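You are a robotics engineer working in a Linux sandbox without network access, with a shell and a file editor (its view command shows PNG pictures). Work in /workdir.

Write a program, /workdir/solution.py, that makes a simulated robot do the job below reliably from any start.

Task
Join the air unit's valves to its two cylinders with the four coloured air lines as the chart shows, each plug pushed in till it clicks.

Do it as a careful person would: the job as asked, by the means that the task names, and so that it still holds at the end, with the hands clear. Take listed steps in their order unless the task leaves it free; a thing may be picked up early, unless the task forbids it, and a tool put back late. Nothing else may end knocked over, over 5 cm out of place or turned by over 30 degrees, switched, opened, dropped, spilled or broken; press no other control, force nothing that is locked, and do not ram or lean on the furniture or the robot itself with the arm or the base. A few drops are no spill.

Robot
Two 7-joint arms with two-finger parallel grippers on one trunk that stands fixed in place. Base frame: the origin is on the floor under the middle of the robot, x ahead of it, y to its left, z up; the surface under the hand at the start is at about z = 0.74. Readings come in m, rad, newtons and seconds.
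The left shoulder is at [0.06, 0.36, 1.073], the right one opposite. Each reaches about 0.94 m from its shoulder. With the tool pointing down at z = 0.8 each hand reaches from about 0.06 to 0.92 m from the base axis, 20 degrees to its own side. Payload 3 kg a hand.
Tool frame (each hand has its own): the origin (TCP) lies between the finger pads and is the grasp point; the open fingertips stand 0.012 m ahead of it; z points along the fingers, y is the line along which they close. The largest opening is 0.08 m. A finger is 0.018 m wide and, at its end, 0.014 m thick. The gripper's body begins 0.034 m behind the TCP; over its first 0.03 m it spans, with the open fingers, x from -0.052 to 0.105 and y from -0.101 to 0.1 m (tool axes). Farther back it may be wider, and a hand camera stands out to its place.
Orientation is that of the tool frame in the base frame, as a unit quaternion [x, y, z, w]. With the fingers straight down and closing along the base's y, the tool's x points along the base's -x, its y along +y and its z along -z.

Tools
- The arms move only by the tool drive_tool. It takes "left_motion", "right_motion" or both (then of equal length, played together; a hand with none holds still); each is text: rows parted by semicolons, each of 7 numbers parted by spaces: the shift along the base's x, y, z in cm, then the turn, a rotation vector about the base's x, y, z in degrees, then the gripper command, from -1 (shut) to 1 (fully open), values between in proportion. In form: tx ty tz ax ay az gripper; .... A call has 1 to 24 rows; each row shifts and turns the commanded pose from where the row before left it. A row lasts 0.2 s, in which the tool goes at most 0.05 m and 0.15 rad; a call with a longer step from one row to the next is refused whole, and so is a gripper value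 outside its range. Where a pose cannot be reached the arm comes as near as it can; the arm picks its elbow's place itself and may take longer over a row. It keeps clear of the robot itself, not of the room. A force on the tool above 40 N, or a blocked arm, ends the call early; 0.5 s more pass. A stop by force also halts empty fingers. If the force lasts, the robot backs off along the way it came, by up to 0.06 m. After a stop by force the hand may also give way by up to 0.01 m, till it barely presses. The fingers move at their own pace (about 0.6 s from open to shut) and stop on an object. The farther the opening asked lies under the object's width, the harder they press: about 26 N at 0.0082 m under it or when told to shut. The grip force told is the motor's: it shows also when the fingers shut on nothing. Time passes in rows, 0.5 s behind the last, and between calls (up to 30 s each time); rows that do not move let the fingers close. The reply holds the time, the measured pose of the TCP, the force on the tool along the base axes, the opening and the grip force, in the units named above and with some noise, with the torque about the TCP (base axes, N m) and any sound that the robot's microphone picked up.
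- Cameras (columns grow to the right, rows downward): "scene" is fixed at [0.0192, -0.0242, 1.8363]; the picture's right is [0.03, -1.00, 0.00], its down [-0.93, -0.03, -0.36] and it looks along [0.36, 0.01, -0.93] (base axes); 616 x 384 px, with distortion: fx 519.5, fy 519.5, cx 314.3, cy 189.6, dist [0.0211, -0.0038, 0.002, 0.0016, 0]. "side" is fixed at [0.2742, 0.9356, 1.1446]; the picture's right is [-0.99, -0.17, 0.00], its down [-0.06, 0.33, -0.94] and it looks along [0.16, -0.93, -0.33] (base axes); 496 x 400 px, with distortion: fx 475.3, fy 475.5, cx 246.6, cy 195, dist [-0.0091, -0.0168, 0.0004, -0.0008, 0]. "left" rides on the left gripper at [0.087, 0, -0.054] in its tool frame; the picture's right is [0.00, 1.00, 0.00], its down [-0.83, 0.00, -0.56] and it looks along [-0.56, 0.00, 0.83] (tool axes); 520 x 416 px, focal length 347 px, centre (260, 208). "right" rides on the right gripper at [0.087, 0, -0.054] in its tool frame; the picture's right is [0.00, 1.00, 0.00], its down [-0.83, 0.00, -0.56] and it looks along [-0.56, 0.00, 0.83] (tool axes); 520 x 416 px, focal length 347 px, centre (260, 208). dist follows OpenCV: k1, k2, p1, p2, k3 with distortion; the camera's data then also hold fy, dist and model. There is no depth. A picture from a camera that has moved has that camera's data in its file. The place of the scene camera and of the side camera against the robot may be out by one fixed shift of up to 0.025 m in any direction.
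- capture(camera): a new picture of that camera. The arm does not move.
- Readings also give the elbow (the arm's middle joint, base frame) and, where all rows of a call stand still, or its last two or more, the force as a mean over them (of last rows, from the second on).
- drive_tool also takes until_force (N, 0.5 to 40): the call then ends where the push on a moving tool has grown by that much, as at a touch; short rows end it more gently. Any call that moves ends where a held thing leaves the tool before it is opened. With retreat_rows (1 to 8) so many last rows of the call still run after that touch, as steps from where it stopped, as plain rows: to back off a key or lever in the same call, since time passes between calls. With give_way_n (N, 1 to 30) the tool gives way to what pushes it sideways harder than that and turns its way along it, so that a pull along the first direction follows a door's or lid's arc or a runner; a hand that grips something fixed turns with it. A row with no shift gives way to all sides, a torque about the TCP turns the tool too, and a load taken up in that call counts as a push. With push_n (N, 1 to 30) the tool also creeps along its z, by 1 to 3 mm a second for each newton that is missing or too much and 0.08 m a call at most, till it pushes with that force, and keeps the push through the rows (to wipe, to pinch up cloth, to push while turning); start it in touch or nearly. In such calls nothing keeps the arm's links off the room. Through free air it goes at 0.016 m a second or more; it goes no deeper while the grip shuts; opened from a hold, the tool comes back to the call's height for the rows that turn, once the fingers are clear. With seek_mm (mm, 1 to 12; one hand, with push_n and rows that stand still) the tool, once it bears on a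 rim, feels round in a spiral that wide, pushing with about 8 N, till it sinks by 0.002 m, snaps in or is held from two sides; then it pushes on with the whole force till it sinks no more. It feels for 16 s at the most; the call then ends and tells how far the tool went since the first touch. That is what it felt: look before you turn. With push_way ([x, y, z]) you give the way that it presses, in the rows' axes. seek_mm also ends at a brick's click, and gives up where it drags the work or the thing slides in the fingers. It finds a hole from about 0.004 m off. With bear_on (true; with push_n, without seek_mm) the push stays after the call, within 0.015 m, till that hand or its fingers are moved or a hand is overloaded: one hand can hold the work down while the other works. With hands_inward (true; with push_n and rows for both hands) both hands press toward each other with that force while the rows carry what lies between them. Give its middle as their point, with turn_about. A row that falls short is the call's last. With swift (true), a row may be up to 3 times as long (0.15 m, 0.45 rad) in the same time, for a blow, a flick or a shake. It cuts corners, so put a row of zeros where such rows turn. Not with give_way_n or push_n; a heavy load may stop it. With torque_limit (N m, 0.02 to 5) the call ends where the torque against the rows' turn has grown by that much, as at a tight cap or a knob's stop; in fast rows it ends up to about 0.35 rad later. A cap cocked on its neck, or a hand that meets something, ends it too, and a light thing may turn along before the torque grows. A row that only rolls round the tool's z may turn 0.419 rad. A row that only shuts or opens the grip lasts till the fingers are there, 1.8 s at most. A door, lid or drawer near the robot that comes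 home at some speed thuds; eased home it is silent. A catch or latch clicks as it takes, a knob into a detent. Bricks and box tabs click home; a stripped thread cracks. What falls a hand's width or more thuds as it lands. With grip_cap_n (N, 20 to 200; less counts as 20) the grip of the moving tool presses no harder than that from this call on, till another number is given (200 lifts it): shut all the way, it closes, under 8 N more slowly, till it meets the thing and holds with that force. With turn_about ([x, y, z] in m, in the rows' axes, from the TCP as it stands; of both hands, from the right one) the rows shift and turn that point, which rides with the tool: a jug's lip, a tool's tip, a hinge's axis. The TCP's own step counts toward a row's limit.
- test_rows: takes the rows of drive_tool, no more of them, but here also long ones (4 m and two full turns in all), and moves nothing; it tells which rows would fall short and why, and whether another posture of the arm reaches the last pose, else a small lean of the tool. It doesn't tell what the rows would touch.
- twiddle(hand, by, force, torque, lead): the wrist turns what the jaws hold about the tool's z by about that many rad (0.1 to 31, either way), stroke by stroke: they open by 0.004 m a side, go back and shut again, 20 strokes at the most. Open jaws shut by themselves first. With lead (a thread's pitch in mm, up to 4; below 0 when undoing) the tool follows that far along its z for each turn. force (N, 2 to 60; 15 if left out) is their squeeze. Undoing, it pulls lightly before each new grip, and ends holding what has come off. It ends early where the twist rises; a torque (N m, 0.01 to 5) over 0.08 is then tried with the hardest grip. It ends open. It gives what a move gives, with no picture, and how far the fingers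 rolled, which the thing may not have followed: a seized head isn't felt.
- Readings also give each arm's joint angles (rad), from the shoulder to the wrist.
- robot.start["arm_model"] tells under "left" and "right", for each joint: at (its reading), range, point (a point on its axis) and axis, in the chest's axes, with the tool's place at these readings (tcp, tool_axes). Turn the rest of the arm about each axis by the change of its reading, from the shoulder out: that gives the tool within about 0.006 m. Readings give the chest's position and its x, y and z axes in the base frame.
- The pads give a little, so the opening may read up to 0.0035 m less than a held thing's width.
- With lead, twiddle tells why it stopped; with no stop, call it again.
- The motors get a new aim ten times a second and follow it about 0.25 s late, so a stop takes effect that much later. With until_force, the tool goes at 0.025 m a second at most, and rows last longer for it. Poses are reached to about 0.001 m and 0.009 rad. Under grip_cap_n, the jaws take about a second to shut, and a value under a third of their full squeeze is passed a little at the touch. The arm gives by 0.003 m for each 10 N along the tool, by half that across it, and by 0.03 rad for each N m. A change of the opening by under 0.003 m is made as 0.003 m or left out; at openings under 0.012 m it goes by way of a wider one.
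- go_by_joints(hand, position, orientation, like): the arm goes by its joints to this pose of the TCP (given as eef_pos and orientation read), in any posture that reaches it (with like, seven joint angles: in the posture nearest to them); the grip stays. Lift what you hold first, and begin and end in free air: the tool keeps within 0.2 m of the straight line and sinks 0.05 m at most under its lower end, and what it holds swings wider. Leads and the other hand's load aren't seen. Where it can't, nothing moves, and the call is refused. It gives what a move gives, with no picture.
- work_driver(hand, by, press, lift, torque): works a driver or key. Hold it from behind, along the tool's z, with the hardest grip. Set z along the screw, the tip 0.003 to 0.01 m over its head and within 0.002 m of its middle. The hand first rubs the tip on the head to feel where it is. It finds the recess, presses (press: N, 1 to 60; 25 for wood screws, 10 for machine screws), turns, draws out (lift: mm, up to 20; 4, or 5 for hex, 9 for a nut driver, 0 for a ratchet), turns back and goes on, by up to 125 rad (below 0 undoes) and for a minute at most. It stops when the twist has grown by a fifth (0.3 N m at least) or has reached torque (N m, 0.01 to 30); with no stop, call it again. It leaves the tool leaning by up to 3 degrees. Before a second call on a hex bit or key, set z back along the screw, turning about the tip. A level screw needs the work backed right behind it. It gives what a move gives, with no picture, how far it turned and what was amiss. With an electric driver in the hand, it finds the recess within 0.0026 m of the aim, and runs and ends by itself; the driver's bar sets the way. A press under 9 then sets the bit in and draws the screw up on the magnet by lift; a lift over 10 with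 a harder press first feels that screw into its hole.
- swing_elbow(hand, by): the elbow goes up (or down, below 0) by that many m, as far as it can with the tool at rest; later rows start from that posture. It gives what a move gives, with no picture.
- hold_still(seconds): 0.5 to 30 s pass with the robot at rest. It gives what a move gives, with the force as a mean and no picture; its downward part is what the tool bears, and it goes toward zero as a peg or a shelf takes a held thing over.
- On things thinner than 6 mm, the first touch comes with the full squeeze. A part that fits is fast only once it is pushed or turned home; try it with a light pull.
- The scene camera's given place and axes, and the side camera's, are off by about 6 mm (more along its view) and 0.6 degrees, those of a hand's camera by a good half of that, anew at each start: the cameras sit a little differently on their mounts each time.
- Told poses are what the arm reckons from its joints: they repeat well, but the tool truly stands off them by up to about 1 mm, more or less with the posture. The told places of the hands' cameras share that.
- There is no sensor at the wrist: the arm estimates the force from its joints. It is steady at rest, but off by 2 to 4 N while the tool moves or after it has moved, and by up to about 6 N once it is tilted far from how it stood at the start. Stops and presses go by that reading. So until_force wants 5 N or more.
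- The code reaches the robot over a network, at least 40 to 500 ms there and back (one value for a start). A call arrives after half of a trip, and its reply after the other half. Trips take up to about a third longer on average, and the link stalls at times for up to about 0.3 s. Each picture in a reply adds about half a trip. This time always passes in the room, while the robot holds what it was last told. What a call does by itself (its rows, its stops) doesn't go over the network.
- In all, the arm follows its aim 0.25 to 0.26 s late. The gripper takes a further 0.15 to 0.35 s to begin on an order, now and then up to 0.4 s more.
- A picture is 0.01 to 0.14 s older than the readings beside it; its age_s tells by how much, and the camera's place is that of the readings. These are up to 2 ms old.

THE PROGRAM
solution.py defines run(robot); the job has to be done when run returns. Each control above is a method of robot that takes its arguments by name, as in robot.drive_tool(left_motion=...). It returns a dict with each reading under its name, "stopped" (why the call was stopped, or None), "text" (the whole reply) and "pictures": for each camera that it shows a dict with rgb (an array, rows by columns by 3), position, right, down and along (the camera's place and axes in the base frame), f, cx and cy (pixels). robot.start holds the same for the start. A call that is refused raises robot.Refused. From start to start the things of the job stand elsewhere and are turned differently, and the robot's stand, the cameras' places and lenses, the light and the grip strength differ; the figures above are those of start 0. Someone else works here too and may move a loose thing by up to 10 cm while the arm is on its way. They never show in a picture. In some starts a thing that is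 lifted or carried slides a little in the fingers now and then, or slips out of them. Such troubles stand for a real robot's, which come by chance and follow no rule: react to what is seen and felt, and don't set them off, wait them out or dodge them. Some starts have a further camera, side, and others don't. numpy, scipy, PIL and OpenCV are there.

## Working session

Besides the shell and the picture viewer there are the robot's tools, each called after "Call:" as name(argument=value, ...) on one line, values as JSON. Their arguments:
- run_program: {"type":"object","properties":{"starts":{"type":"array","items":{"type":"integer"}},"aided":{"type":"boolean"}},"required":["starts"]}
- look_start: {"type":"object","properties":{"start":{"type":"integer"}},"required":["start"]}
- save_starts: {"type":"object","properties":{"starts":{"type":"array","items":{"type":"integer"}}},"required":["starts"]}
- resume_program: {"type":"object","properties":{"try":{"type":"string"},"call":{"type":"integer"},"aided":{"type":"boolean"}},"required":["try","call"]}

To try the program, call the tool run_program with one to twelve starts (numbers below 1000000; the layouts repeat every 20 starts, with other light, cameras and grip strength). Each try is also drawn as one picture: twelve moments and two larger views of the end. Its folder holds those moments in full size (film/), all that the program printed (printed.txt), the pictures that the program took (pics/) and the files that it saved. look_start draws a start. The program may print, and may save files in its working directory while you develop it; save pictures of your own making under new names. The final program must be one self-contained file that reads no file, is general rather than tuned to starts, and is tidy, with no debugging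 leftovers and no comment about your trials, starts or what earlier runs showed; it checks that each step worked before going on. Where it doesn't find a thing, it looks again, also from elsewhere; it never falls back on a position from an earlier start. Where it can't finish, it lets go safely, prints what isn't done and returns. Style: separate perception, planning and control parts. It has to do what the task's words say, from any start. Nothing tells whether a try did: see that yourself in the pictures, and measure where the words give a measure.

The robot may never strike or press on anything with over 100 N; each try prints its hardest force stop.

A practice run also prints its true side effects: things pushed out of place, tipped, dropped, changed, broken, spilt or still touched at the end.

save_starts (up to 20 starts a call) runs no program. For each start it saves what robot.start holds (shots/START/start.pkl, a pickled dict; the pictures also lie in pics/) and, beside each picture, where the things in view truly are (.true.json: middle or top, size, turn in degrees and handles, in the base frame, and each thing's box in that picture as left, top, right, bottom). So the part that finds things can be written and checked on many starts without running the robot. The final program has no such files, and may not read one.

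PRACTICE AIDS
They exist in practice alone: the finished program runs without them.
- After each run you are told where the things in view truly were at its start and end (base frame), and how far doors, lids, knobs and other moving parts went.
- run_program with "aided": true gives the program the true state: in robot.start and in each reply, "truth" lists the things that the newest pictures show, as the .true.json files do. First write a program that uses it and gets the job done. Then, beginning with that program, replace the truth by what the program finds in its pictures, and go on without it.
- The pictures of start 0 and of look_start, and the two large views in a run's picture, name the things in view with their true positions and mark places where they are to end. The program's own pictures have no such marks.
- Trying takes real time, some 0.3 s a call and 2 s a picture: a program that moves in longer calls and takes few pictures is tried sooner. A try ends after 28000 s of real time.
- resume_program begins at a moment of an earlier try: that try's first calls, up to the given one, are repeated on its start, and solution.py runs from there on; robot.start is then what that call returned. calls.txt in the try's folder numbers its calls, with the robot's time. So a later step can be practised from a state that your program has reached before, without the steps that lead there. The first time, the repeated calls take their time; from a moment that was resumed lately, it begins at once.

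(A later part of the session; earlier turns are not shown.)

View /workdir/v/last.png

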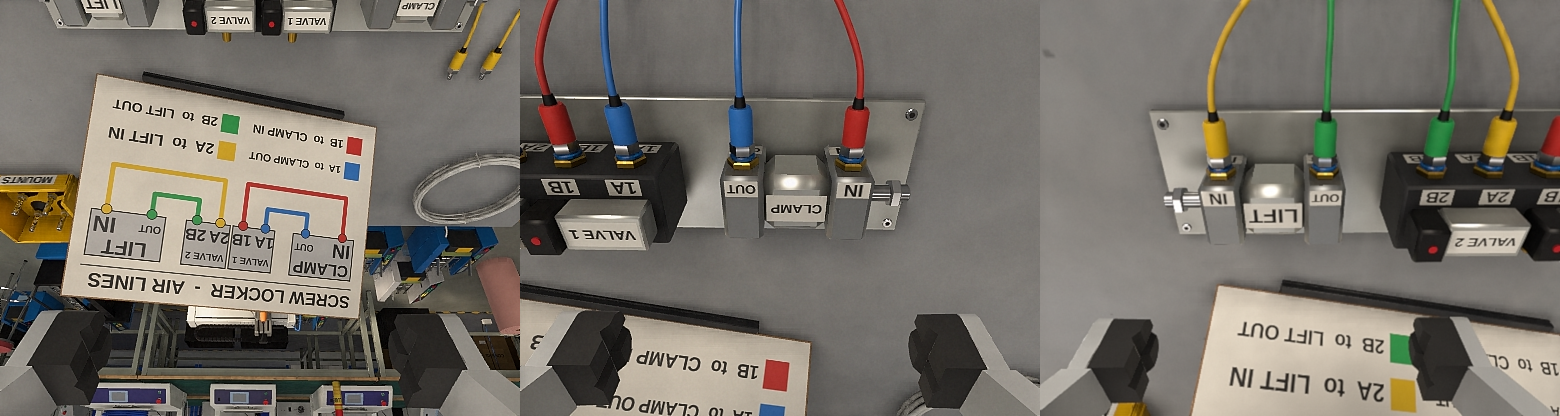

